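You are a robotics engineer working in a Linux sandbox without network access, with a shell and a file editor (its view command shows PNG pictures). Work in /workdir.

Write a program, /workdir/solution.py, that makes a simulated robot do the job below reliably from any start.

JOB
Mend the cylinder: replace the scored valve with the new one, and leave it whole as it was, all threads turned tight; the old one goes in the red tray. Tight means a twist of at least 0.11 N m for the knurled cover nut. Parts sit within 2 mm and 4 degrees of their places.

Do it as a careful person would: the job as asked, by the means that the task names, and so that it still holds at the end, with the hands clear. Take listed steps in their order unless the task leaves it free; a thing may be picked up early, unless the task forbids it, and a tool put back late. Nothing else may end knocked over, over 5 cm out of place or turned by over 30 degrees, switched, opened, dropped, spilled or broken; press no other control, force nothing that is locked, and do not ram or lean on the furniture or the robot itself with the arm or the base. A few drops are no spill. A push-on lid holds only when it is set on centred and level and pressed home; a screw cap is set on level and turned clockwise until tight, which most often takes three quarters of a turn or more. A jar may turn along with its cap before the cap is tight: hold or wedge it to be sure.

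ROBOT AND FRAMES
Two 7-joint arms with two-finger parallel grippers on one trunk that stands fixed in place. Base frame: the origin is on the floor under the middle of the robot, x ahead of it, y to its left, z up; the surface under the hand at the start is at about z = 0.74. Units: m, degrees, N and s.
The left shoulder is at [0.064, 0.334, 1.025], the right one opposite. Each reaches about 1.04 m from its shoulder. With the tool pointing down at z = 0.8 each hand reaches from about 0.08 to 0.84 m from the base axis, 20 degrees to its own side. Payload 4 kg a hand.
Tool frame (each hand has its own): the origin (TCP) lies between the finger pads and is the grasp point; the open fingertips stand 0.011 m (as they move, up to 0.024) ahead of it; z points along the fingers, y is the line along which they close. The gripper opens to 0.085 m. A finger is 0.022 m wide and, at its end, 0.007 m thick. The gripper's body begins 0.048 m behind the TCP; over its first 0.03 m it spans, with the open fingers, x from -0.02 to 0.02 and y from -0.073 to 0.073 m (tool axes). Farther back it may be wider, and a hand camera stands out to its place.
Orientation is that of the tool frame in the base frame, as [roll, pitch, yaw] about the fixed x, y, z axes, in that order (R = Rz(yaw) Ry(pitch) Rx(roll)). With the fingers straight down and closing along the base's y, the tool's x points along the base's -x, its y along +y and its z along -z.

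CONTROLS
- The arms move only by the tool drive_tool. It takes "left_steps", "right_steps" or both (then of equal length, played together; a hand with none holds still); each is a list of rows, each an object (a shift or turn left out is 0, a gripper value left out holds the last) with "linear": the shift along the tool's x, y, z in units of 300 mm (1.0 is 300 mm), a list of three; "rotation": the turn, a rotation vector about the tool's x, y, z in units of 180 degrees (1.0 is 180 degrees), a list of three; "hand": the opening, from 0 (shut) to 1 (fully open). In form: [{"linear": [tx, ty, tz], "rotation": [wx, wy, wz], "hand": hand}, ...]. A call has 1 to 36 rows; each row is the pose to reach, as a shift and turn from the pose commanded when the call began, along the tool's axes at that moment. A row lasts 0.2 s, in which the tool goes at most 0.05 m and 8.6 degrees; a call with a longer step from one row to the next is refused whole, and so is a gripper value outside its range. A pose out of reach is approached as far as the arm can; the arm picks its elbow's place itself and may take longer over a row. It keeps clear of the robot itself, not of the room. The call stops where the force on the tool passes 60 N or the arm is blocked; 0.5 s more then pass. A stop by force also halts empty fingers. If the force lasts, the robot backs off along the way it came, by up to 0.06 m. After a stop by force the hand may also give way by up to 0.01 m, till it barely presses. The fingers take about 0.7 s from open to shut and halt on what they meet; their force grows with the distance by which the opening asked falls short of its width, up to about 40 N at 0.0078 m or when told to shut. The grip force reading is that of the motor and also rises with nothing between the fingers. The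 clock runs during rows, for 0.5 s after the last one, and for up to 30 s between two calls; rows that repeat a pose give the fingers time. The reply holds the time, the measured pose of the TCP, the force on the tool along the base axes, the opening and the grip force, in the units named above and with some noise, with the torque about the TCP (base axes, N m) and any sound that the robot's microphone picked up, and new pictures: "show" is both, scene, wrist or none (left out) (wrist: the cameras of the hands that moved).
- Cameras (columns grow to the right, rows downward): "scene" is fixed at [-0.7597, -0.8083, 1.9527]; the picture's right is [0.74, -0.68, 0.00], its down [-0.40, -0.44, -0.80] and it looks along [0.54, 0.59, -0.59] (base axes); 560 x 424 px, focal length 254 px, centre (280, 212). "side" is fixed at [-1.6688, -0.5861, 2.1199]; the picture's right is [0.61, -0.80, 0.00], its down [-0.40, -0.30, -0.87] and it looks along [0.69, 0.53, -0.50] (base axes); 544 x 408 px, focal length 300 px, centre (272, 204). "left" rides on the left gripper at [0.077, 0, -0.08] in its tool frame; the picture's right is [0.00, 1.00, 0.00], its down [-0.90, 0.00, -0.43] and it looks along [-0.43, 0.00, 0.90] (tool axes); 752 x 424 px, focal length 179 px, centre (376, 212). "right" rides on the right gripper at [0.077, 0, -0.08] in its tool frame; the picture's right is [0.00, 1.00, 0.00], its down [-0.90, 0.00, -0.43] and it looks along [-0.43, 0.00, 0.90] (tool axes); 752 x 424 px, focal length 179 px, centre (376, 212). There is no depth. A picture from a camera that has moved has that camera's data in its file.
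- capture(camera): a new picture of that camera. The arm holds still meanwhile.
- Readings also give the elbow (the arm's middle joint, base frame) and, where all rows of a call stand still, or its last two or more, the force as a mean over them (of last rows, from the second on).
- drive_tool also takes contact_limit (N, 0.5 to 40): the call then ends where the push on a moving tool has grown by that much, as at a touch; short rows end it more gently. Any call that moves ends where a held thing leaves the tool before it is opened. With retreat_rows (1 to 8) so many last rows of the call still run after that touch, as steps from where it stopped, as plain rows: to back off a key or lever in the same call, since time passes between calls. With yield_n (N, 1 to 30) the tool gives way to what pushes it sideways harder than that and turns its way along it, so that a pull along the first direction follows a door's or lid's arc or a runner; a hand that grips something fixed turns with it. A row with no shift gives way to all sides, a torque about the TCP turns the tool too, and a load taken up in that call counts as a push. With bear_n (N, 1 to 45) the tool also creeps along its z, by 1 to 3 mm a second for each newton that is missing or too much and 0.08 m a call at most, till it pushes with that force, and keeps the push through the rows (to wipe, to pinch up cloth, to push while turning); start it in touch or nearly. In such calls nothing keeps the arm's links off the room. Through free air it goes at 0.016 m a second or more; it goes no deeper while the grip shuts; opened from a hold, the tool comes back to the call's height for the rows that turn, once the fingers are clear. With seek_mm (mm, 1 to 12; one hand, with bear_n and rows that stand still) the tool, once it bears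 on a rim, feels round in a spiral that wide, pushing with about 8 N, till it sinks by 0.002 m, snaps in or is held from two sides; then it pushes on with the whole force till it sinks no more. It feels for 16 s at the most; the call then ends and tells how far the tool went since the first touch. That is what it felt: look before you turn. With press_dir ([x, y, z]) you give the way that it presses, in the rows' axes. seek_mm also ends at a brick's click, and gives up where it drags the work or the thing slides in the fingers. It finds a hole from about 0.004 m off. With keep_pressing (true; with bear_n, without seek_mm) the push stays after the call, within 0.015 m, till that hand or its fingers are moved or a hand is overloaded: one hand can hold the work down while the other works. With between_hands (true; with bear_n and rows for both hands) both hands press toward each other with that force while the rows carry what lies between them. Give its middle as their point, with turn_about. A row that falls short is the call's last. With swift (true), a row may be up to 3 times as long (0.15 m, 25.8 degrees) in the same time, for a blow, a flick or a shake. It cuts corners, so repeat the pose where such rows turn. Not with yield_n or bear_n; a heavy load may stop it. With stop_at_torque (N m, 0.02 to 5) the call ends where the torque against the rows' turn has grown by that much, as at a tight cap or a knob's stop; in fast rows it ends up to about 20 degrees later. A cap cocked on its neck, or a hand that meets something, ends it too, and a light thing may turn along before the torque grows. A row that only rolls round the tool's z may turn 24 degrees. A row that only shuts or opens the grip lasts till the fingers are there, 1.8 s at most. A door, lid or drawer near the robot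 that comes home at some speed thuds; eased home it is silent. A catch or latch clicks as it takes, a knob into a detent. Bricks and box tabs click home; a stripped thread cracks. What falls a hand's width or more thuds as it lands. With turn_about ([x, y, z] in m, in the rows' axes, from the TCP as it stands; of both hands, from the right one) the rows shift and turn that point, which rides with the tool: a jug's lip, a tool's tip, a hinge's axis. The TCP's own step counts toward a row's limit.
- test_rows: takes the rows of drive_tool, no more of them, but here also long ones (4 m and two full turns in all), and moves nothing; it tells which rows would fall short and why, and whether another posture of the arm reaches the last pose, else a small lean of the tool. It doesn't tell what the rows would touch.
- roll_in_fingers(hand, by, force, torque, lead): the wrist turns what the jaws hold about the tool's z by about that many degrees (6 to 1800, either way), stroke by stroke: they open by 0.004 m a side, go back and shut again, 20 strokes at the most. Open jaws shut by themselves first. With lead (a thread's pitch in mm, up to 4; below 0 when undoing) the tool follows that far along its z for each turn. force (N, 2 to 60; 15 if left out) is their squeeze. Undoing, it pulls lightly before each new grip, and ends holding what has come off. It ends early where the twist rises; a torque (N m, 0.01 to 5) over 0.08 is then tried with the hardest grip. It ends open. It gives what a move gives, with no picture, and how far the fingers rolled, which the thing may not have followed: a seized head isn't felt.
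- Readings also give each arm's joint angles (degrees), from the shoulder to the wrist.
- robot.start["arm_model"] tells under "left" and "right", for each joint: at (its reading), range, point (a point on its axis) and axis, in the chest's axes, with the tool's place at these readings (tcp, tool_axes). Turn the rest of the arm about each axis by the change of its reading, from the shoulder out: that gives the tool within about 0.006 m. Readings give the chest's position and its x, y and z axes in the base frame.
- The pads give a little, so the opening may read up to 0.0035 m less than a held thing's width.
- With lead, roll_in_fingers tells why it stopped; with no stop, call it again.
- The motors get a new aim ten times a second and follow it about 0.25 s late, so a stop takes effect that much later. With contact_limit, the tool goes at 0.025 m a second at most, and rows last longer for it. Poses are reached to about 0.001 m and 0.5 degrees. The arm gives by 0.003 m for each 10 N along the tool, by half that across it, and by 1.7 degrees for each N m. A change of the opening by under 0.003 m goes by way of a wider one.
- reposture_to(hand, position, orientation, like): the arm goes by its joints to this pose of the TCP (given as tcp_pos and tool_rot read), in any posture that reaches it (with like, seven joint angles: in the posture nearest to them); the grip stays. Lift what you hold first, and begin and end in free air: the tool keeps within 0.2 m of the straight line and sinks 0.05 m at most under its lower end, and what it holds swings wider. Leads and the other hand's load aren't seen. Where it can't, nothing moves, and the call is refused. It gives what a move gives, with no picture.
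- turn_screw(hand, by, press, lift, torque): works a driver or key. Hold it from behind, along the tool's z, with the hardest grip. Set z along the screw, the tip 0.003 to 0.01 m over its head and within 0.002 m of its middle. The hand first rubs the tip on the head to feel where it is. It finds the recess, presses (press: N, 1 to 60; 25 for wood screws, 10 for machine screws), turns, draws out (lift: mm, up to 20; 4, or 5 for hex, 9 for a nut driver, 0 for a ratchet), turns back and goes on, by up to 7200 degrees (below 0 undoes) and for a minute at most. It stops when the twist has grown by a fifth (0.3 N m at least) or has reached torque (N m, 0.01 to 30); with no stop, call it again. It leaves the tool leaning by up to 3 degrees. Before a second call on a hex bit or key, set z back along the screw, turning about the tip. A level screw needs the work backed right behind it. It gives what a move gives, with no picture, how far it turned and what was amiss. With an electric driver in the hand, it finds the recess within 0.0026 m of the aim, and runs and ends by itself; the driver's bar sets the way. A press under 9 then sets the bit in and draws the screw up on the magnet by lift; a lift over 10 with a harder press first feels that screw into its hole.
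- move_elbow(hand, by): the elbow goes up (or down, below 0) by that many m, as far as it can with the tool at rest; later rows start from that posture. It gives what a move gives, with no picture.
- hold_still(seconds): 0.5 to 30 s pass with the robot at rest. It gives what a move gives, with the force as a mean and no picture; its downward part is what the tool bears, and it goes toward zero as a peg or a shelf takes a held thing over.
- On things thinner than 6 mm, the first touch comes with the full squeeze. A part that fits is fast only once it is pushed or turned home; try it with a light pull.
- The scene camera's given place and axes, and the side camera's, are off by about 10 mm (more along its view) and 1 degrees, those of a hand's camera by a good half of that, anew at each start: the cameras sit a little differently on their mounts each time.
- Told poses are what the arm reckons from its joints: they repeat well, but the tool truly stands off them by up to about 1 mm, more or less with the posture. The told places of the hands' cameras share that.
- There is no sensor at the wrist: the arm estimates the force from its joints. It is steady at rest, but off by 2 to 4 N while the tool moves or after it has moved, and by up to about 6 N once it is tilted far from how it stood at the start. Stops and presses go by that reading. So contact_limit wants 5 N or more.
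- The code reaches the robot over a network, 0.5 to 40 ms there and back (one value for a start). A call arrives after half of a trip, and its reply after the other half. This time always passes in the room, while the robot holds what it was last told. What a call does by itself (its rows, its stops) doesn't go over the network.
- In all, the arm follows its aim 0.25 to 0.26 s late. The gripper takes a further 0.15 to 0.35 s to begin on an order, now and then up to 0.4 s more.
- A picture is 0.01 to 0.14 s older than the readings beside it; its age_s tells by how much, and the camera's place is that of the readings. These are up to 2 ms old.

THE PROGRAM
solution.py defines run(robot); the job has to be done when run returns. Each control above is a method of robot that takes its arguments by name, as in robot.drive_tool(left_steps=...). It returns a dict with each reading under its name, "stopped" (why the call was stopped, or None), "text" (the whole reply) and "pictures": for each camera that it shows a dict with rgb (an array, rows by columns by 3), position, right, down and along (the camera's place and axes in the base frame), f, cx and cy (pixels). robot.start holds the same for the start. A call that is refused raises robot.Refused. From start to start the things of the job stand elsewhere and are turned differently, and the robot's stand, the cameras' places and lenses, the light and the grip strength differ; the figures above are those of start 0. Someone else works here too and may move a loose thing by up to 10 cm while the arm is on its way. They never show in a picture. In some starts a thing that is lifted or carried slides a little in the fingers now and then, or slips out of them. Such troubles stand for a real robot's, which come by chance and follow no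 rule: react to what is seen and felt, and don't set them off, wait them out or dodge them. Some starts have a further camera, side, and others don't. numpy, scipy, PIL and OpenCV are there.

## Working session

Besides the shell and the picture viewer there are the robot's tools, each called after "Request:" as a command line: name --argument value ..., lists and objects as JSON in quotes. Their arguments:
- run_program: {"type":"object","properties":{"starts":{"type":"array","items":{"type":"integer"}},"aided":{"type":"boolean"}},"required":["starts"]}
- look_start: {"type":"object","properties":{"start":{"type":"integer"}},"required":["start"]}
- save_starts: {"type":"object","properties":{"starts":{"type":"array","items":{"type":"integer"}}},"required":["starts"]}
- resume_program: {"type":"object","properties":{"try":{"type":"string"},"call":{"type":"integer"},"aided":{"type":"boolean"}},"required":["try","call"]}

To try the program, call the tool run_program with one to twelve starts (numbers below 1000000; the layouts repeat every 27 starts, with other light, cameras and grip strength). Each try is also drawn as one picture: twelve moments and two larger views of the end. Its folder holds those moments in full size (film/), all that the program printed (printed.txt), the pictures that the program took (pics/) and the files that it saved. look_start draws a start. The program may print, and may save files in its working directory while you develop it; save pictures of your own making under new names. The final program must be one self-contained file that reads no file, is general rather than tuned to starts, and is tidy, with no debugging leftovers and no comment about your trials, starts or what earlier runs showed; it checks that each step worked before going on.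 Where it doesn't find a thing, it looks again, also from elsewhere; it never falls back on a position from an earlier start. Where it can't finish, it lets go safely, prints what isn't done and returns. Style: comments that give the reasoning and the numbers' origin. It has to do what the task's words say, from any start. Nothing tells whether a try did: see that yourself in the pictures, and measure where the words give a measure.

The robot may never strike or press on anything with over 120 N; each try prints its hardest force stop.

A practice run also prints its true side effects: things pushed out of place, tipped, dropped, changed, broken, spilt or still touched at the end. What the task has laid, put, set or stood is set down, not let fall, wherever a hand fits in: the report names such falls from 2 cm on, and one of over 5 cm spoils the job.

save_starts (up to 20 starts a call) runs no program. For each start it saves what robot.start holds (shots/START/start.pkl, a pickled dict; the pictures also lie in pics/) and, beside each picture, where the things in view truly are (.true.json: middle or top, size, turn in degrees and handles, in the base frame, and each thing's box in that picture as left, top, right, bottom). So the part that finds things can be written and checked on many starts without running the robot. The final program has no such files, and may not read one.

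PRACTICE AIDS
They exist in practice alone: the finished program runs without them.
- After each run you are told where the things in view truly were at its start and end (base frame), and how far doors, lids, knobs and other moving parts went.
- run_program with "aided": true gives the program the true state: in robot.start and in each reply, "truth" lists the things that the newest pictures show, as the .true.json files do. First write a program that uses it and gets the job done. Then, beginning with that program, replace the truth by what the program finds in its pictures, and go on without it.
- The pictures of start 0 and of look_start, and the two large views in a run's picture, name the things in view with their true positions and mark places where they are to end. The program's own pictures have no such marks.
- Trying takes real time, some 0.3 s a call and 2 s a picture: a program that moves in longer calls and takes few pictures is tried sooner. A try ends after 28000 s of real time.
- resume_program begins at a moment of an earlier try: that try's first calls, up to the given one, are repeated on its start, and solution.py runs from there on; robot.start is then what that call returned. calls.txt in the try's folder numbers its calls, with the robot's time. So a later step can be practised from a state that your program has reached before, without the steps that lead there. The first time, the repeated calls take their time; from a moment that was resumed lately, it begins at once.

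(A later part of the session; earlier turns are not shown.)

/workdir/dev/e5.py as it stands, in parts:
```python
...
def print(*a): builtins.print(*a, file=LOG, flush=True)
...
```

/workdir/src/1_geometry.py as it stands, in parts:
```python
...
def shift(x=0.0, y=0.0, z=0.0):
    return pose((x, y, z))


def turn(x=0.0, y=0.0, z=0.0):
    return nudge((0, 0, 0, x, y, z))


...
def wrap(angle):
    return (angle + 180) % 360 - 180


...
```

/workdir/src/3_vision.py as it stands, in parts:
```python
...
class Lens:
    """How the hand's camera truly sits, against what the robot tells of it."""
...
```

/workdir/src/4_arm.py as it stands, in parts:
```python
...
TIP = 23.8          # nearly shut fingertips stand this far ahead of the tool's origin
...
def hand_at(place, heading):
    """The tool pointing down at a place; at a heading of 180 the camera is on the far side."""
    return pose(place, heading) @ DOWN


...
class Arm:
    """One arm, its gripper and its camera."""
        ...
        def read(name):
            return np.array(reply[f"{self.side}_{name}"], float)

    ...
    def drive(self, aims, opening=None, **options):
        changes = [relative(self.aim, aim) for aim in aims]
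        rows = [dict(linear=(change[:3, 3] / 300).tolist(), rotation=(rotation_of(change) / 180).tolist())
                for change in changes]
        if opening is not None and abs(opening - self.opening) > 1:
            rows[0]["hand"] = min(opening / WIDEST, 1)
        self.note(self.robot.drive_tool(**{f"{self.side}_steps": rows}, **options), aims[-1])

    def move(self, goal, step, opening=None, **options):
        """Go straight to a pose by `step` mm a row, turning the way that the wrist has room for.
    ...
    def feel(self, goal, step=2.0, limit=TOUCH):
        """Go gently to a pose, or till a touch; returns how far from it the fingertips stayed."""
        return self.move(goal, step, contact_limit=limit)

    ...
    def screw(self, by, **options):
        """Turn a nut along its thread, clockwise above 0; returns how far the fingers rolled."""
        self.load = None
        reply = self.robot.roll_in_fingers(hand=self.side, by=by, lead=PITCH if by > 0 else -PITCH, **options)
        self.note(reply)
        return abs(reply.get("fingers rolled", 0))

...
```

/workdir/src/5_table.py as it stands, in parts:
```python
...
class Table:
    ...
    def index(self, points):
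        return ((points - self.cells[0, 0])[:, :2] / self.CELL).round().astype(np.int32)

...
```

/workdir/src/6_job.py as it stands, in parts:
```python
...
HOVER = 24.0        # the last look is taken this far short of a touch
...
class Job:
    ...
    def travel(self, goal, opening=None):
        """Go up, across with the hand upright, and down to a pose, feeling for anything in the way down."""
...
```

View /workdir/runs/029_start242/film.png

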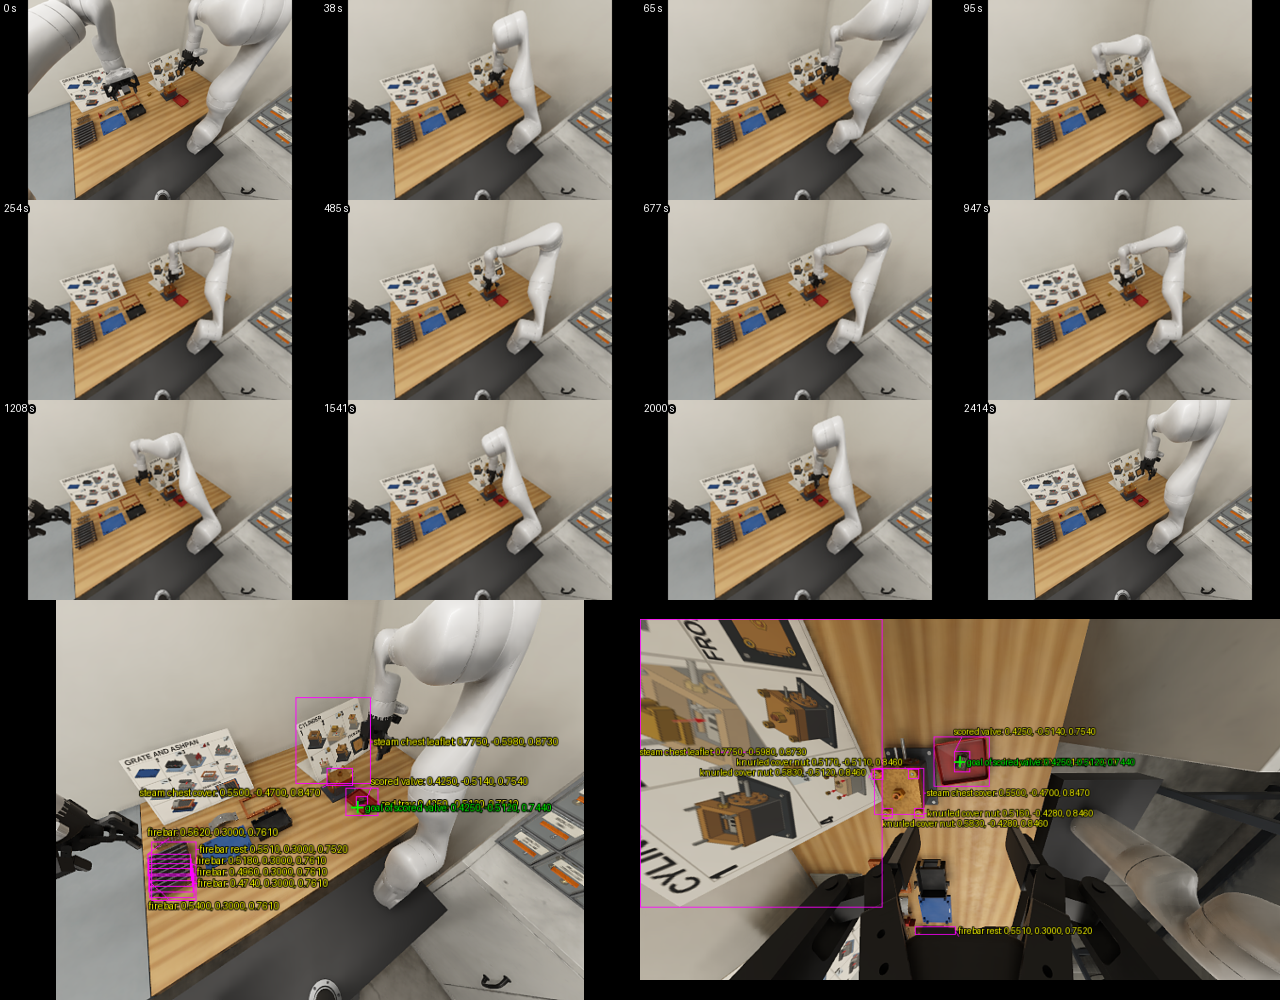

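```bash
cd /workdir && cat dev/sheet.py; cat dev/s_torque.py; for s in 229 218; do echo == $s; awk '{print $4}' runs/029_start$s/calls.txt | sort | uniq -c; done; grep -v drive_tool runs/029_start229/calls.txt | awk '$1>129 && $1<370 {printf "%s:%s ", $1, substr($4,1,6)}'; echo; ls runs/029_start229/pics | grep png | tr '\n' ' '
```

```text
import sys, glob, cv2, numpy as np, os
run=sys.argv[1]; calls=[int(a) for a in sys.argv[2:]]
caps=[int(l.split()[0]) for l in open(f'runs/{run}/calls.txt') if 'capture' in l]
pics=sorted(p for p in glob.glob(f'runs/{run}/pics/*_right.png'))
print(len(caps),len(pics),pics[:2],pics[-1])
pics=pics[-len(caps):]
out=[]
for c in calls:
    im=cv2.imread(pics[caps.index(c)])[60:340,226:526]
    im=cv2.resize(im,None,fx=1.4,fy=1.4,interpolation=cv2.INTER_CUBIC)
    cv2.putText(im,str(c),(5,18),0,0.6,(255,255,255),2); out.append(im)
while len(out)%4: out.append(0*out[0])
cv2.imwrite('/tmp/sheet.png',np.vstack([np.hstack(out[i:i+4]) for i in range(0,len(out),4)]))
def steps(job):
    arm = job.arm
    def yaw(nut):
        r = job.robot.last; t = min((t for t in r['truth'] if 'knurled' in t['name'] and 'centre' in t and 'goal' not in t['name']), key=lambda t: np.linalg.norm(np.array(t['centre'][:2]) * 1000 - nut.home[:2, 3])); return t['yaw']
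    def mz():
        out = []
        for k in range(2): arm.drive([arm.aim] * 2); out.append(job.robot.last['right_moment'][2])
        return np.mean(out)
    def go(nut):
        grip = hand_at(nut.home[:3, 3] + (0, 0, TIP + 4), 170); job.travel(shift(z=HOVER) @ grip, opening=24); arm.feel(grip, 4)
    def twist(nut, sign, n, tag):
        go(nut); y0 = yaw(nut); arm.grip(0); m0 = mz(); out = []; F = job.robot.last['right_gripper_force']
        for k in range(n):
            arm.drive([arm.aim @ turn(z=sign * (1.5 if k < 6 else 4))] * 3); out.append((yaw(nut) - y0, mz()))
        arm.grip(24); m1 = mz()
        log('RES', tag, f'F{F} y{y0} m0 {m0-m1:.2f}:', ' '.join(f'{wrap(a):.0f}/{abs(m - m1)*100:.0f}' for a, m in out), 'end', wrap(yaw(nut) - y0))
    def roll(nut, by, **kw):
        y0 = yaw(nut); r = arm.screw(by, **kw); log('RES roll', by, kw, 'rolled', r, 'nut', wrap(yaw(nut) - y0), 'y', yaw(nut), arm.stopped[:50])
    def test():
        a, b, c, d = job.nuts
        twist(a, 1, 12, 'orig cw')
        go(b); roll(b, -90, force=40); roll(b, 720, torque=0.17); roll(b, 720, torque=0.17); twist(b, 1, 7, 'two.17 cw')
        go(c); roll(c, -90, force=40); roll(c, 720, torque=0.17)
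        for k in range(3): roll(c, 90, torque=0.17, force=60)
        twist(c, -1, 12, 'f60 ccw')
        go(d); roll(d, -90, force=40); roll(d, 720, torque=0.17); twist(d, 1, 7, 'one.17 cw')
    return [('survey', job.survey), ('t', test)]
Job.steps = steps
== 229
     68 capture
    404 drive_tool
      4 move_elbow
     36 roll_in_fingers
== 218
     56 capture
    286 drive_tool
      6 move_elbow
     36 roll_in_fingers
132:captur 138:captur 150:captur 156:captur 167:captur 172:captur 175:captur 188:captur 214:captur 220:captur 226:captur 236:captur 242:captur 248:captur 253:captur 258:captur 263:captur 265:captur 271:captur 277:captur 281:captur 306:move_e 325:captur 330:captur 336:captur 343:captur 348:captur 353:captur 356:captur 365:captur 368:roll_i 
000_left.png 000_right.png 000_scene.png 000_side.png 005_right.png 011_right.png 013_right.png 018_right.png 020_right.png 025_right.png 027_right.png 030_right.png 041_right.png 047_right.png 052_right.png 060_right.png 066_right.png 072_right.png 089_right.png 096_right.png 116_right.png 122_right.png 140_right.png 146_right.png 161_right.png 167_right.png 179_right.png 185_right.png 197_right.png 202_right.png 205_right.png 218_right.png 245_right.png 251_right.png 257_right.png 267_right.png 274_right.png 280_right.png 285_right.png 290_right.png 295_right.png 297_right.png 304_right.png 310_right.png 314_right.png 359_right.png 364_right.png 370_right.png 377_right.png 382_right.png 387_right.png 391_right.png 400_right.png 412_right.png 417_right.png 423_right.png 432_right.png 445_right.png 448_right.png 456_right.png 471_right.png 482_right.png 485_right.png 490_right.png 497_right.png 509_right.png 520_right.png 529_right.png 539_right.png 548_right.png 553_right.png 554_right.png 
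```

```bash
cd /workdir && python dev/sheet.py 029_start229 214 220 226 236 242 248 253 258 263 265 271 277 281 325 330 336
```

```text
68 69 ['runs/029_start229/pics/000_right.png', 'runs/029_start229/pics/005_right.png'] runs/029_start229/pics/554_right.png
```

View /tmp/sheet.png

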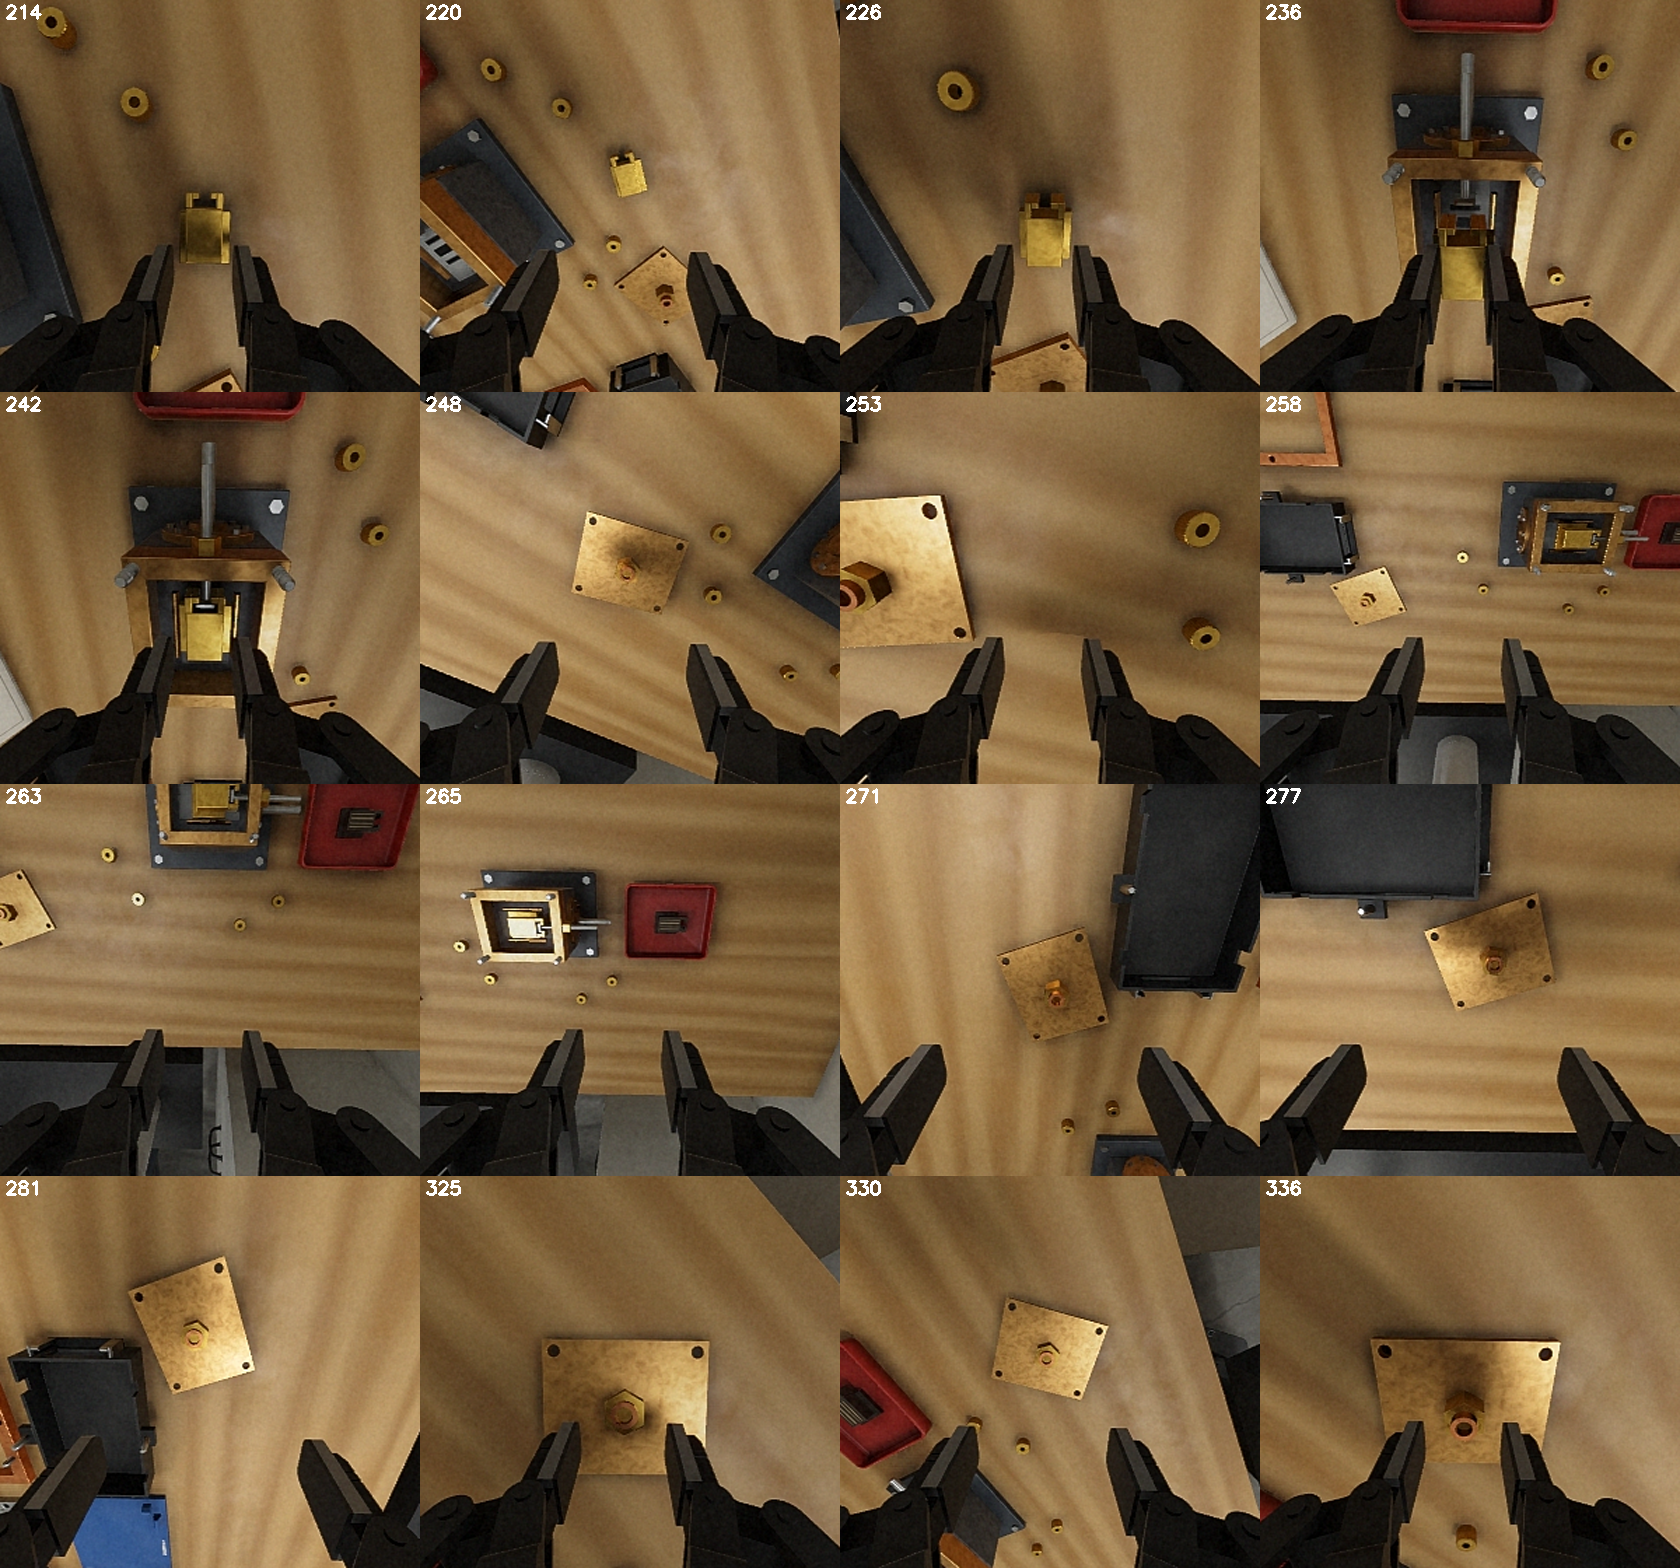

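```bash
cd /workdir && cat dev/mk.sh dev/spy.py dev/resume.py; tail -2 runs/029_start229/calls.txt runs/029_start240/calls.txt 2>/dev/null || (tail -n2 runs/029_start229/calls.txt; tail -n2 runs/029_start240/calls.txt); grep roll_in runs/029_start240/calls.txt | tail -n 10
```

```text
#!/bin/sh
# usage: mk.sh [extra dev files]
cd /workdir && cat src/*.py "$@" > solution.py && python -c "import solution" && wc -l solution.py; rm -f log.txt


# ================================================================ development only
import pickle, traceback, time, functools
LOG = open('log.txt', 'w')
def log(*a): print(*a, file=LOG, flush=True)
def fmt(a):
    if isinstance(a, np.ndarray) and a.shape == (4, 4): return f'<{a[0,3]:.1f} {a[1,3]:.1f} {a[2,3]:.1f} y{yaw_of(a):.1f} t{tilt_of(a):.1f}>'
    if isinstance(a, Part): return a.name
    if isinstance(a, (float, np.floating)): return f'{a:.2f}'
    if isinstance(a, View): return 'V'
    if isinstance(a, Shape): return [k for k, v in globals().items() if v is a][0]
    if isinstance(a, (list, tuple)): return '[' + ' '.join(fmt(b) for b in a[:3]) + (f' ..{len(a)}' if len(a) > 3 else '') + ']'
    if isinstance(a, np.ndarray): return str(a.round(1).tolist())[:120]
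    if callable(a): return a.__name__
    return str(a)
class Spy:
    hook = None
    def inject(s, name, kw): return None
    def __init__(s, robot): s.robot, s.start, s.Refused, s.n, s.last, s.truth = robot, robot.start, robot.Refused, 0, robot.start, {}
    def __getattr__(s, name):
        def call(**kw):
            s.n += 1
            r = s.inject(name, kw) or getattr(s.robot, name)(**kw)
            if name != 'capture': s.last = r
            g = lambda k: s.last['right_' + k]
            p = np.array(g('tcp_pos')) * 1000
            near = sorted((t for t in r.get('truth') or [] if 'centre' in t and any(k in t['name'] for k in ('cover', 'valve')) and 'goal' not in t['name']), key=lambda t: np.linalg.norm(np.array(t['centre']) * 1000 - p + [0, 0, 20]))
            tr = ' T ' + ' '.join(f"{t['name'].split()[0]} {(np.array(t['centre'])*1000).round(1).tolist()} {t.get('yaw')} {t.get('tilt')}" for t in near[:1]) if near else ''
            if name == 'capture':
                pic = dict(r['pictures']['right']); pic['rgb'] = cv2.imencode('.png', pic['rgb'])[1]
                pickle.dump(dict(pic=pic, tool=JOB.arm.tool, w=JOB.arm.opening, truth=r.get('truth'), lens=(JOB.arm.lens.error, JOB.arm.lens.zoom, JOB.arm.lens.mount), cyl=JOB.cylinder, hold=JOB.hold, parts={q.name: (q.frame, q.fitted) for q in [*JOB.nuts, JOB.cover, JOB.tray, JOB.old, JOB.new]}, stack=list(STACK)), open(f'{s.n:04d}.pkl', 'wb'))
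                log(' ' * len(STACK), f'#{s.n} capture', tr)
            else:
                k = {a: (len(b) if a.endswith('steps') else b) for a, b in kw.items() if a != 'hand'}
                log(' ' * len(STACK), f'#{s.n}', name[:5], *[f'{a[:6]}={b}' for a, b in k.items()], 't', r['t'], p.round(1).tolist(), g('tool_rot'), 'F', g('contact_force'), 'Mz', g('moment')[2], 'w', round(g('gripper_width') * 1000, 1), g('gripper_force'), 'j', g('joint angles')[2], g('joint angles')[6], 'E', *(np.array(g('elbow'))[:2]*1000).astype(int), r.get('fingers rolled', ''), r.get('sound') or '', (r['stopped'] or '')[:110], tr)
            return r
        return call
STACK = []
def traced(f, quiet=False):
    @functools.wraps(f)
    def g(*a, **kw):
        head = f.__name__ + ' ' + ' '.join(fmt(b) for b in a if not isinstance(b, (Job, Table, Arm, Lens)))
        if not quiet: log(' ' * len(STACK), '>', head)
        STACK.append(head); t0 = time.process_time()
        try:
            if not quiet and Spy.hook: Spy.hook(f.__name__, a)
            r = f(*a, **kw)
        finally: STACK.pop()
        if r is not None and not any(h.startswith(('sight_marks', 'match')) for h in STACK): log(' ' * len(STACK), '<', head if quiet else f.__name__, '=', fmt(r), f'({time.process_time() - t0:.1f}s)')
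        return r
    return g
for _n, _f in list(vars(Job).items()):
    if callable(_f) and _n not in ('__init__', 'others', 'steady', 'tool_for', 'steps', 'hidden', 'best_match', 'nut_grip', 'stands'): setattr(Job, _n, traced(_f, _n in ('handiest', 'in_tray', 'match')))
Table.patches_of = traced(Table.patches_of, True)
search, calibrate = traced(search, True), traced(calibrate, True)
_marks = sight_marks
def sight_marks(*a): return list(_marks(*a))
sight_marks = traced(sight_marks, True)
_init = Job.__init__
def _new(self, robot):
    global JOB
    JOB = self; _init(self, robot)
Job.__init__ = _new
def state(): return dict(lens=(JOB.arm.lens.error, JOB.arm.lens.zoom, JOB.arm.lens.mount), cyl=JOB.cylinder, bare=JOB.table.bare.astype(np.float16), wood=JOB.table.wood, parts={q.name: dict(vars(q)) for q in JOB.others()})
_deliver = Job.deliver
def deliver(self, *a):
    pickle.dump(state(), open(f'state{self.robot.n:04d}.st', 'wb')); return _deliver(self, *a)
Job.deliver = deliver
_run = run
def run(robot):
    try: _run(Spy(robot))
    except Exception: print(traceback.format_exc()[-700:]); log(traceback.format_exc())
    log('cpu', time.process_time())

# ---- resuming (development only)
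import glob
def _arm_init(self, robot, side):
    self.robot, self.side, self.load = robot, side, None
    self.note(robot.start); self.lens = Lens(None)
Arm.__init__ = _arm_init
def restore(job, run, n):
    d = f'/workdir/runs/{run}/'
    st = pickle.load(open([f for f in sorted(glob.glob(d + 'state*.st')) if int(f[-7:-3]) <= n][-1], 'rb'))
    cap = pickle.load(open(d + f'{n:04d}.pkl', 'rb'))
    L = job.arm.lens; L.error, L.zoom, L.mount = st['lens']; C = job.cylinder = st['cyl']
    t = job.table = Table.__new__(Table); t.cylinder, t.level = C, C[2, 3]
    across = around(420, t.CELL); t.cells = C[:3, 3] + grid(across, across)[:, :3].reshape(len(across), -1, 3)
    t.bare, t.wood = st['bare'].astype(float), st['wood']
    for p in [*job.nuts, job.cover, job.tray, job.old, job.new]:
        vars(p).update(st['parts'][p.name]); p.frame, p.fitted = cap['parts'][p.name]
    job.hold = cap['hold']
511 2591.0 s drive_tool
512 2593.3 s drive_tool
390 2457.7 s drive_tool
391 2460.1 s drive_tool
338 2064.6 s roll_in_fingers
339 2105.5 s roll_in_fingers
348 2127.7 s roll_in_fingers
349 2172.8 s roll_in_fingers
357 2214.2 s roll_in_fingers
358 2271.1 s roll_in_fingers
366 2315.7 s roll_in_fingers
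367 2350.1 s roll_in_fingers
376 2412.3 s roll_in_fingers
377 2443.5 s roll_in_fingers
```

```bash
cd /workdir && cat > dev/s_twist.py <<'EOF'

# ---- measuring the twist at the end of a try (development only)
def run(robot):
    def _arm_init(self, robot, side):
        self.robot, self.side, self.load = robot, side, None
        self.note(robot.start); self.lens = Lens(None)
    Arm.__init__ = _arm_init
    _note = Arm.note
    def note(self, reply, aim=None):
        self.reply = reply; _note(self, reply, aim)
    Arm.note = note
    job = Job(robot); arm = job.arm
    def nuts():
        r = robot.capture(camera='right')
        return [t for t in r['truth'] if 'knurled' in t['name'] and 'centre' in t and 'goal' not in t['name']]
    def yaw(c):
        return min(nuts(), key=lambda t: np.linalg.norm(np.array(t['centre']) * 1000 - c))['yaw']
    def mz():
        arm.drive([arm.aim] * 4); return arm.reply['right_moment'][2]
    for t in nuts():
        c = np.array(t['centre']) * 1000
        grip = hand_at(c + (0, 0, -6 + TIP + 4), 170)
        job.travel(shift(z=HOVER) @ grip, opening=26); arm.feel(grip, 4)
        y0 = yaw(c); free = mz(); arm.grip(0); out = []
        for k in range(10):
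            arm.drive([arm.aim @ turn(z=0.7 if k < 6 else 2)] * 4)
            out.append(abs(arm.reply['right_moment'][2] - free))
            if len(out) > 1 and min(out[-2:]) >= 0.13: break
        force = arm.reply['right_gripper_force']
        arm.grip(26); after = mz()
        print(c.round(), 'grip', force, 'twist', np.round(out, 2).tolist(), 'zero drift', round(after - free, 2), 'nut turned', wrap(yaw(c) - y0))
        arm.move(shift(z=HOVER) @ arm.aim, 8)
EOF
dev/mk.sh dev/s_twist.py
```

```text
1391 solution.py
```

Request:
resume_program --try "029_start240" --call 391 --aided true

```text
start 240: the program ran to its end; ended at 2567 s after 83 calls; force stops 0; side effects: none; picture: runs/030_start240/film.png
truly, at the start (base frame, m): new valve middle [0.691, -0.603, 0.75], turned -19.0 degrees; steam chest cover middle [0.65, -0.47, 0.847], turned -90.0 degrees; knurled cover nut middle [0.616, -0.428, 0.846], turned -90.0 degrees; knurled cover nut middle [0.683, -0.429, 0.846], turned -90.0 degrees; knurled cover nut middle [0.617, -0.511, 0.846], turned -90.0 degrees; knurled cover nut middle [0.684, -0.512, 0.846], turned -90.0 degrees; worn tray top [0.606, -0.315, 0.744], turned -58.0 degrees; red tray middle [0.606, -0.315, 0.751], turned -58.0 degrees; ashpan middle [0.631, -0.104, 0.766], turned -90.0 degrees
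truly, at the end (base frame, m): new valve middle [0.65, -0.475, 0.822], turned -91.0 degrees; steam chest cover middle [0.651, -0.471, 0.847], turned -90.0 degrees; knurled cover nut middle [0.616, -0.428, 0.846], turned -120.0 degrees; knurled cover nut middle [0.684, -0.428, 0.846], turned 102.0 degrees; knurled cover nut middle [0.617, -0.511, 0.846], turned 147.0 degrees; knurled cover nut middle [0.684, -0.511, 0.846], turned -32.0 degrees; scored valve middle [0.606, -0.317, 0.754], turned -90.0 degrees; worn tray top [0.606, -0.315, 0.744], turned -58.0 degrees; steam chest leaflet middle [0.898, -0.49, 0.873], turned -91.0 degrees; red tray middle [0.606, -0.315, 0.751], turned -58.0 degrees; firebar middle [0.574, 0.3, 0.761], turned -90.0 degrees; firebar middle [0.596, 0.3, 0.761], turned -90.0 degrees; firebar middle [0.618, 0.3, 0.761], turned -90.0 degrees; firebar middle [0.64, 0.3, 0.761], turned -90.0 degrees; firebar middle [0.662, 0.3, 0.761], turned -90.0 degrees; ashpan middle [0.631, -0.104, 0.766], turned -90.0 degrees
[ 616. -428.  846.] grip 22.7 twist [0.24, 0.33] zero drift 0.15 nut turned -1.0
[ 684. -428.  846.] grip 22.6 twist [0.1, 0.01, 0.01, 0.05, 0.0, 0.06, 0.14, 0.09, 0.02, 0.02] zero drift -0.12 nut turned -2.0
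[ 616. -511.  846.] grip 22.9 twist [0.08, 0.12, 0.08, 0.04, 0.04, 0.01, 0.01, 0.02, 0.01, 0.04] zero drift -0.13 nut turned -2.0
[ 684. -511.  846.] grip 22.9 twist [0.06, 0.1, 0.11, 0.13, 0.1, 0.09, 0.09, 0.03, 0.04, 0.0] zero drift -0.09 nut turned -3.0
```

```bash
cd /workdir && dev/mk.sh && cmp solution.py old/solution_027.py; grep -l "RES" runs/*/log.txt runs/*/printed.txt 2>/dev/null | head -20; grep -h "RES \(orig\|roll\|two\|f60\|one\)" runs/*/log.txt | cut -c1-260 | head -60
```

```text
1359 solution.py
runs/017_start1/log.txt
runs/017_start11/log.txt
runs/017_start3/log.txt
runs/017_start8/log.txt
RES orig cw F24.1 y-90.0 m0 -0.21: 0/8 0/12 0/2 0/3 1/3 1/8 -1/3 -3/8 -6/5 -10/4 -12/6 -13/11 end -13.0
RES roll -90 {'force': 40} rolled 90.0 nut 90.0 y 0.0 
RES roll 720 {'torque': 0.17} rolled 112.0 nut -99.0 y -99.0 the twist at the wrist rose to the torque asked fo
RES roll 720 {'torque': 0.17} rolled 2.0 nut -2.0 y -101.0 the twist at the wrist rose to the torque asked fo
RES two.17 cw F24.2 y-101.0 m0 0.06: -1/8 -1/18 -1/12 -1/6 -1/10 -1/4 -1/1 end -1.0
RES roll -90 {'force': 40} rolled 90.0 nut 91.0 y 1.0 
RES roll 720 {'torque': 0.17} rolled 109.0 nut -105.0 y -104.0 the twist at the wrist rose to the torque asked fo
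RES roll 90 {'torque': 0.17, 'force': 60} rolled 2.0 nut -1.0 y -105.0 the twist at the wrist rose to the torque asked fo
RES roll 90 {'torque': 0.17, 'force': 60} rolled 2.0 nut 0.0 y -105.0 the twist at the wrist rose to the torque asked fo
RES roll 90 {'torque': 0.17, 'force': 60} rolled 90.0 nut -1.0 y -106.0 
RES f60 ccw F24.3 y-106.0 m0 -0.12: 0/16 0/6 0/1 0/4 0/11 0/6 0/4 0/24 1/20 5/19 9/12 13/3 end 14.0
RES roll -90 {'force': 40} rolled 90.0 nut 91.0 y 1.0 
RES roll 720 {'torque': 0.17} rolled 111.0 nut -104.0 y -103.0 the twist at the wrist rose to the torque asked fo
RES one.17 cw F23.5 y-103.0 m0 0.07: 0/9 0/5 0/4 0/0 0/13 0/10 0/1 end 0.0
RES orig cw F43.3 y-90.0 m0 -0.24: 0/15 0/14 0/18 0/11 1/8 1/5 -2/2 -5/5 -8/4 -12/4 -15/12 -18/16 end -18.0
RES roll -90 {'force': 40} rolled 90.0 nut 91.0 y 1.0 
RES roll 720 {'torque': 0.17} rolled 109.0 nut -100.0 y -99.0 the twist at the wrist rose to the torque asked fo
RES roll 720 {'torque': 0.17} rolled 1.0 nut -2.0 y -101.0 the twist at the wrist rose to the torque asked fo
RES two.17 cw F44.0 y-101.0 m0 0.05: 0/14 0/2 0/0 -1/5 -1/0 -1/4 -1/1 end 0.0
RES roll -90 {'force': 40} rolled 90.0 nut 91.0 y 1.0 
RES roll 720 {'torque': 0.17} rolled 98.0 nut -97.0 y -96.0 the twist at the wrist rose to the torque asked fo
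RES roll 90 {'torque': 0.17, 'force': 60} rolled 12.0 nut -9.0 y -105.0 the twist at the wrist rose to the torque asked fo
RES roll 90 {'torque': 0.17, 'force': 60} rolled 1.0 nut -1.0 y -106.0 the twist at the wrist rose to the torque asked fo
RES roll 90 {'torque': 0.17, 'force': 60} rolled 1.0 nut -3.0 y -109.0 the twist at the wrist rose to the torque asked fo
RES f60 ccw F44.0 y-109.0 m0 0.08: 0/13 0/0 0/9 0/22 0/21 -1/5 -1/6 2/2 6/2 10/10 14/10 18/1 end 18.0
RES roll -90 {'force': 40} rolled 90.0 nut 91.0 y 1.0 
RES roll 720 {'torque': 0.17} rolled 113.0 nut -106.0 y -105.0 the twist at the wrist rose to the torque asked fo
RES one.17 cw F43.7 y-105.0 m0 0.01: -1/14 -2/18 -2/11 -3/6 -3/10 -3/5 -3/0 end -3.0
RES orig cw F29.5 y-90.0 m0 0.05: 0/5 0/1 1/12 1/20 1/17 2/16 -1/18 -4/16 -7/15 -10/25 -13/16 -16/16 end -16.0
RES roll -90 {'force': 40} rolled 90.0 nut 91.0 y 1.0 
RES roll 720 {'torque': 0.17} rolled 110.0 nut -100.0 y -99.0 the twist at the wrist rose to the torque asked fo
RES roll 720 {'torque': 0.17} rolled 2.0 nut -3.0 y -102.0 the twist at the wrist rose to the torque asked fo
RES two.17 cw F29.3 y-102.0 m0 0.06: 0/12 0/3 0/9 0/10 0/2 0/0 0/16 end 0.0
RES roll -90 {'force': 40} rolled 90.0 nut 91.0 y 1.0 
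RES roll 720 {'torque': 0.17} rolled 111.0 nut -107.0 y -106.0 the twist at the wrist rose to the torque asked fo
RES roll 90 {'torque': 0.17, 'force': 60} rolled 2.0 nut -1.0 y -107.0 the twist at the wrist rose to the torque asked fo
RES roll 90 {'torque': 0.17, 'force': 60} rolled 90.0 nut -1.0 y -108.0 
RES roll 90 {'torque': 0.17, 'force': 60} rolled 90.0 nut -1.0 y -109.0 
RES f60 ccw F28.9 y-109.0 m0 0.05: 0/4 0/10 0/6 0/12 0/11 0/12 0/12 0/18 4/7 8/1 12/10 16/8 end 17.0
RES roll -90 {'force': 40} rolled 90.0 nut 91.0 y 1.0 
RES roll 720 {'torque': 0.17} rolled 113.0 nut -101.0 y -100.0 the twist at the wrist rose to the torque asked fo
RES one.17 cw F28.5 y-100.0 m0 0.07: 0/8 -1/2 -1/15 -1/12 -1/13 0/16 0/9 end 0.0
RES orig cw F43.4 y-90.0 m0 -0.16: 0/12 0/12 0/12 0/12 1/2 1/11 -2/18 -5/20 -8/16 -12/4 -15/6 -18/8 end -18.0
RES roll -90 {'force': 40} rolled 90.0 nut 90.0 y 0.0 
RES roll 720 {'torque': 0.17} rolled 110.0 nut -95.0 y -95.0 the twist at the wrist rose to the torque asked fo
RES roll 720 {'torque': 0.17} rolled 2.0 nut -4.0 y -99.0 the twist at the wrist rose to the torque asked fo
RES two.17 cw F44.5 y-99.0 m0 0.20: 0/16 0/20 0/16 0/0 0/2 0/2 0/5 end 0.0
RES roll -90 {'force': 40} rolled 90.0 nut 90.0 y 0.0 
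RES roll 720 {'torque': 0.17} rolled 110.0 nut -99.0 y -99.0 the twist at the wrist rose to the torque asked fo
RES roll 90 {'torque': 0.17, 'force': 60} rolled 2.0 nut -4.0 y -103.0 the twist at the wrist rose to the torque asked fo
RES roll 90 {'torque': 0.17, 'force': 60} rolled 2.0 nut -6.0 y -109.0 the twist at the wrist rose to the torque asked fo
RES roll 90 {'torque': 0.17, 'force': 60} rolled 2.0 nut -2.0 y -111.0 the twist at the wrist rose to the torque asked fo
RES f60 ccw F43.8 y-111.0 m0 0.01: 0/1 0/2 -1/2 -1/15 -1/12 -1/4 0/4 3/11 7/1 12/16 16/7 20/2 end 20.0
RES roll -90 {'force': 40} rolled 90.0 nut 91.0 y 1.0 
RES roll 720 {'torque': 0.17} rolled 108.0 nut -101.0 y -100.0 the twist at the wrist rose to the torque asked fo
RES one.17 cw F43.8 y-100.0 m0 0.20: -1/27 -1/25 -1/23 -1/8 -2/4 -2/3 -2/6 end -2.0
```

```bash
cd /workdir && python - <<'EOF'
s=open('dev/s_twist.py').read()
i=s.index("        y0 = yaw(c); free")
s=s[:i]+'''        y0 = yaw(c); out = []
        arm.screw(-90, force=40); out.append(('off', wrap(y0 - yaw(c))))
        for torque in (0.03, 0.07, 0.11, 0.11, 0.14, 0.17):
            rolled = arm.screw(180, torque=torque)
            out.append((torque, rolled, wrap(y0 - yaw(c)), arm.stopped[:0] + ('stop' if arm.stopped else '-')))
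        print(c.round(), 'deg tighter than left:', out)
        arm.move(shift(z=HOVER) @ arm.aim, 8)
'''
open('dev/s_twist2.py','w').write(s)
EOF
dev/mk.sh dev/s_twist2.py
```

```text
1389 solution.py
```

Request:
resume_program --try "029_start240" --call 391 --aided true

```text
start 240: the program ran to its end; ended at 2876 s after 83 calls; force stops 0; side effects: none; picture: runs/031_start240/film.png
truly, at the start (base frame, m): new valve middle [0.691, -0.603, 0.75], turned -19.0 degrees; steam chest cover middle [0.65, -0.47, 0.847], turned -90.0 degrees; knurled cover nut middle [0.616, -0.428, 0.846], turned -90.0 degrees; knurled cover nut middle [0.683, -0.429, 0.846], turned -90.0 degrees; knurled cover nut middle [0.617, -0.511, 0.846], turned -90.0 degrees; knurled cover nut middle [0.684, -0.512, 0.846], turned -90.0 degrees; worn tray top [0.606, -0.315, 0.744], turned -58.0 degrees; red tray middle [0.606, -0.315, 0.751], turned -58.0 degrees; ashpan middle [0.631, -0.104, 0.766], turned -90.0 degrees
truly, at the end (base frame, m): steam chest cover middle [0.651, -0.471, 0.847], turned -90.0 degrees; knurled cover nut middle [0.616, -0.428, 0.846], turned -117.0 degrees; knurled cover nut middle [0.684, -0.428, 0.846], turned 102.0 degrees; knurled cover nut middle [0.617, -0.511, 0.846], turned 148.0 degrees; knurled cover nut middle [0.684, -0.511, 0.846], turned -29.0 degrees; scored valve middle [0.606, -0.317, 0.754], turned -90.0 degrees; worn tray top [0.606, -0.315, 0.744], turned -58.0 degrees; steam chest leaflet middle [0.898, -0.49, 0.873], turned -91.0 degrees; red tray middle [0.606, -0.315, 0.751], turned -58.0 degrees; firebar middle [0.574, 0.3, 0.761], turned -90.0 degrees; firebar middle [0.596, 0.3, 0.761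], turned -90.0 degrees; firebar middle [0.618, 0.3, 0.761], turned -90.0 degrees; firebar middle [0.64, 0.3, 0.761], turned -90.0 degrees; firebar middle [0.662, 0.3, 0.761], turned -90.0 degrees; ashpan middle [0.631, -0.104, 0.766], turned -90.0 degrees; firebar rest middle [0.651, 0.3, 0.752], turned -90.0 degrees
[ 616. -428.  846.] deg tighter than left: [('off', -85.0), (0.03, 65.0, -25.0, 'stop'), (0.07, 2.0, -17.0, 'stop'), (0.11, 2.0, -9.0, 'stop'), (0.11, 2.0, -6.0, 'stop'), (0.14, 2.0, -3.0, 'stop'), (0.17, 2.0, -2.0, 'stop')]
[ 684. -428.  846.] deg tighter than left: [('off', -1.0), (0.03, 0.0, 0.0, 'stop'), (0.07, 1.0, 0.0, 'stop'), (0.11, 0.0, 0.0, 'stop'), (0.11, 2.0, 0.0, 'stop'), (0.14, 180.0, 1.0, '-'), (0.17, 180.0, 2.0, '-')]
[ 616. -511.  846.] deg tighter than left: [('off', -1.0), (0.03, 0.0, 0.0, 'stop'), (0.07, 0.0, 0.0, 'stop'), (0.11, 1.0, 0.0, 'stop'), (0.11, 1.0, 0.0, 'stop'), (0.14, 102.0, 1.0, 'stop'), (0.17, 2.0, 1.0, 'stop')]
[ 684. -511.  846.] deg tighter than left: [('off', -85.0), (0.03, 60.0, -20.0, 'stop'), (0.07, 2.0, -4.0, 'stop'), (0.11, 2.0, -2.0, 'stop'), (0.11, 1.0, -2.0, 'stop'), (0.14, 77.0, -1.0, 'stop'), (0.17, 180.0, 0.0, '-')]
```

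```bash
cd /workdir && dev/mk.sh && cmp solution.py old/solution_027.py && echo clean
```

```text
1359 solution.py
clean
```

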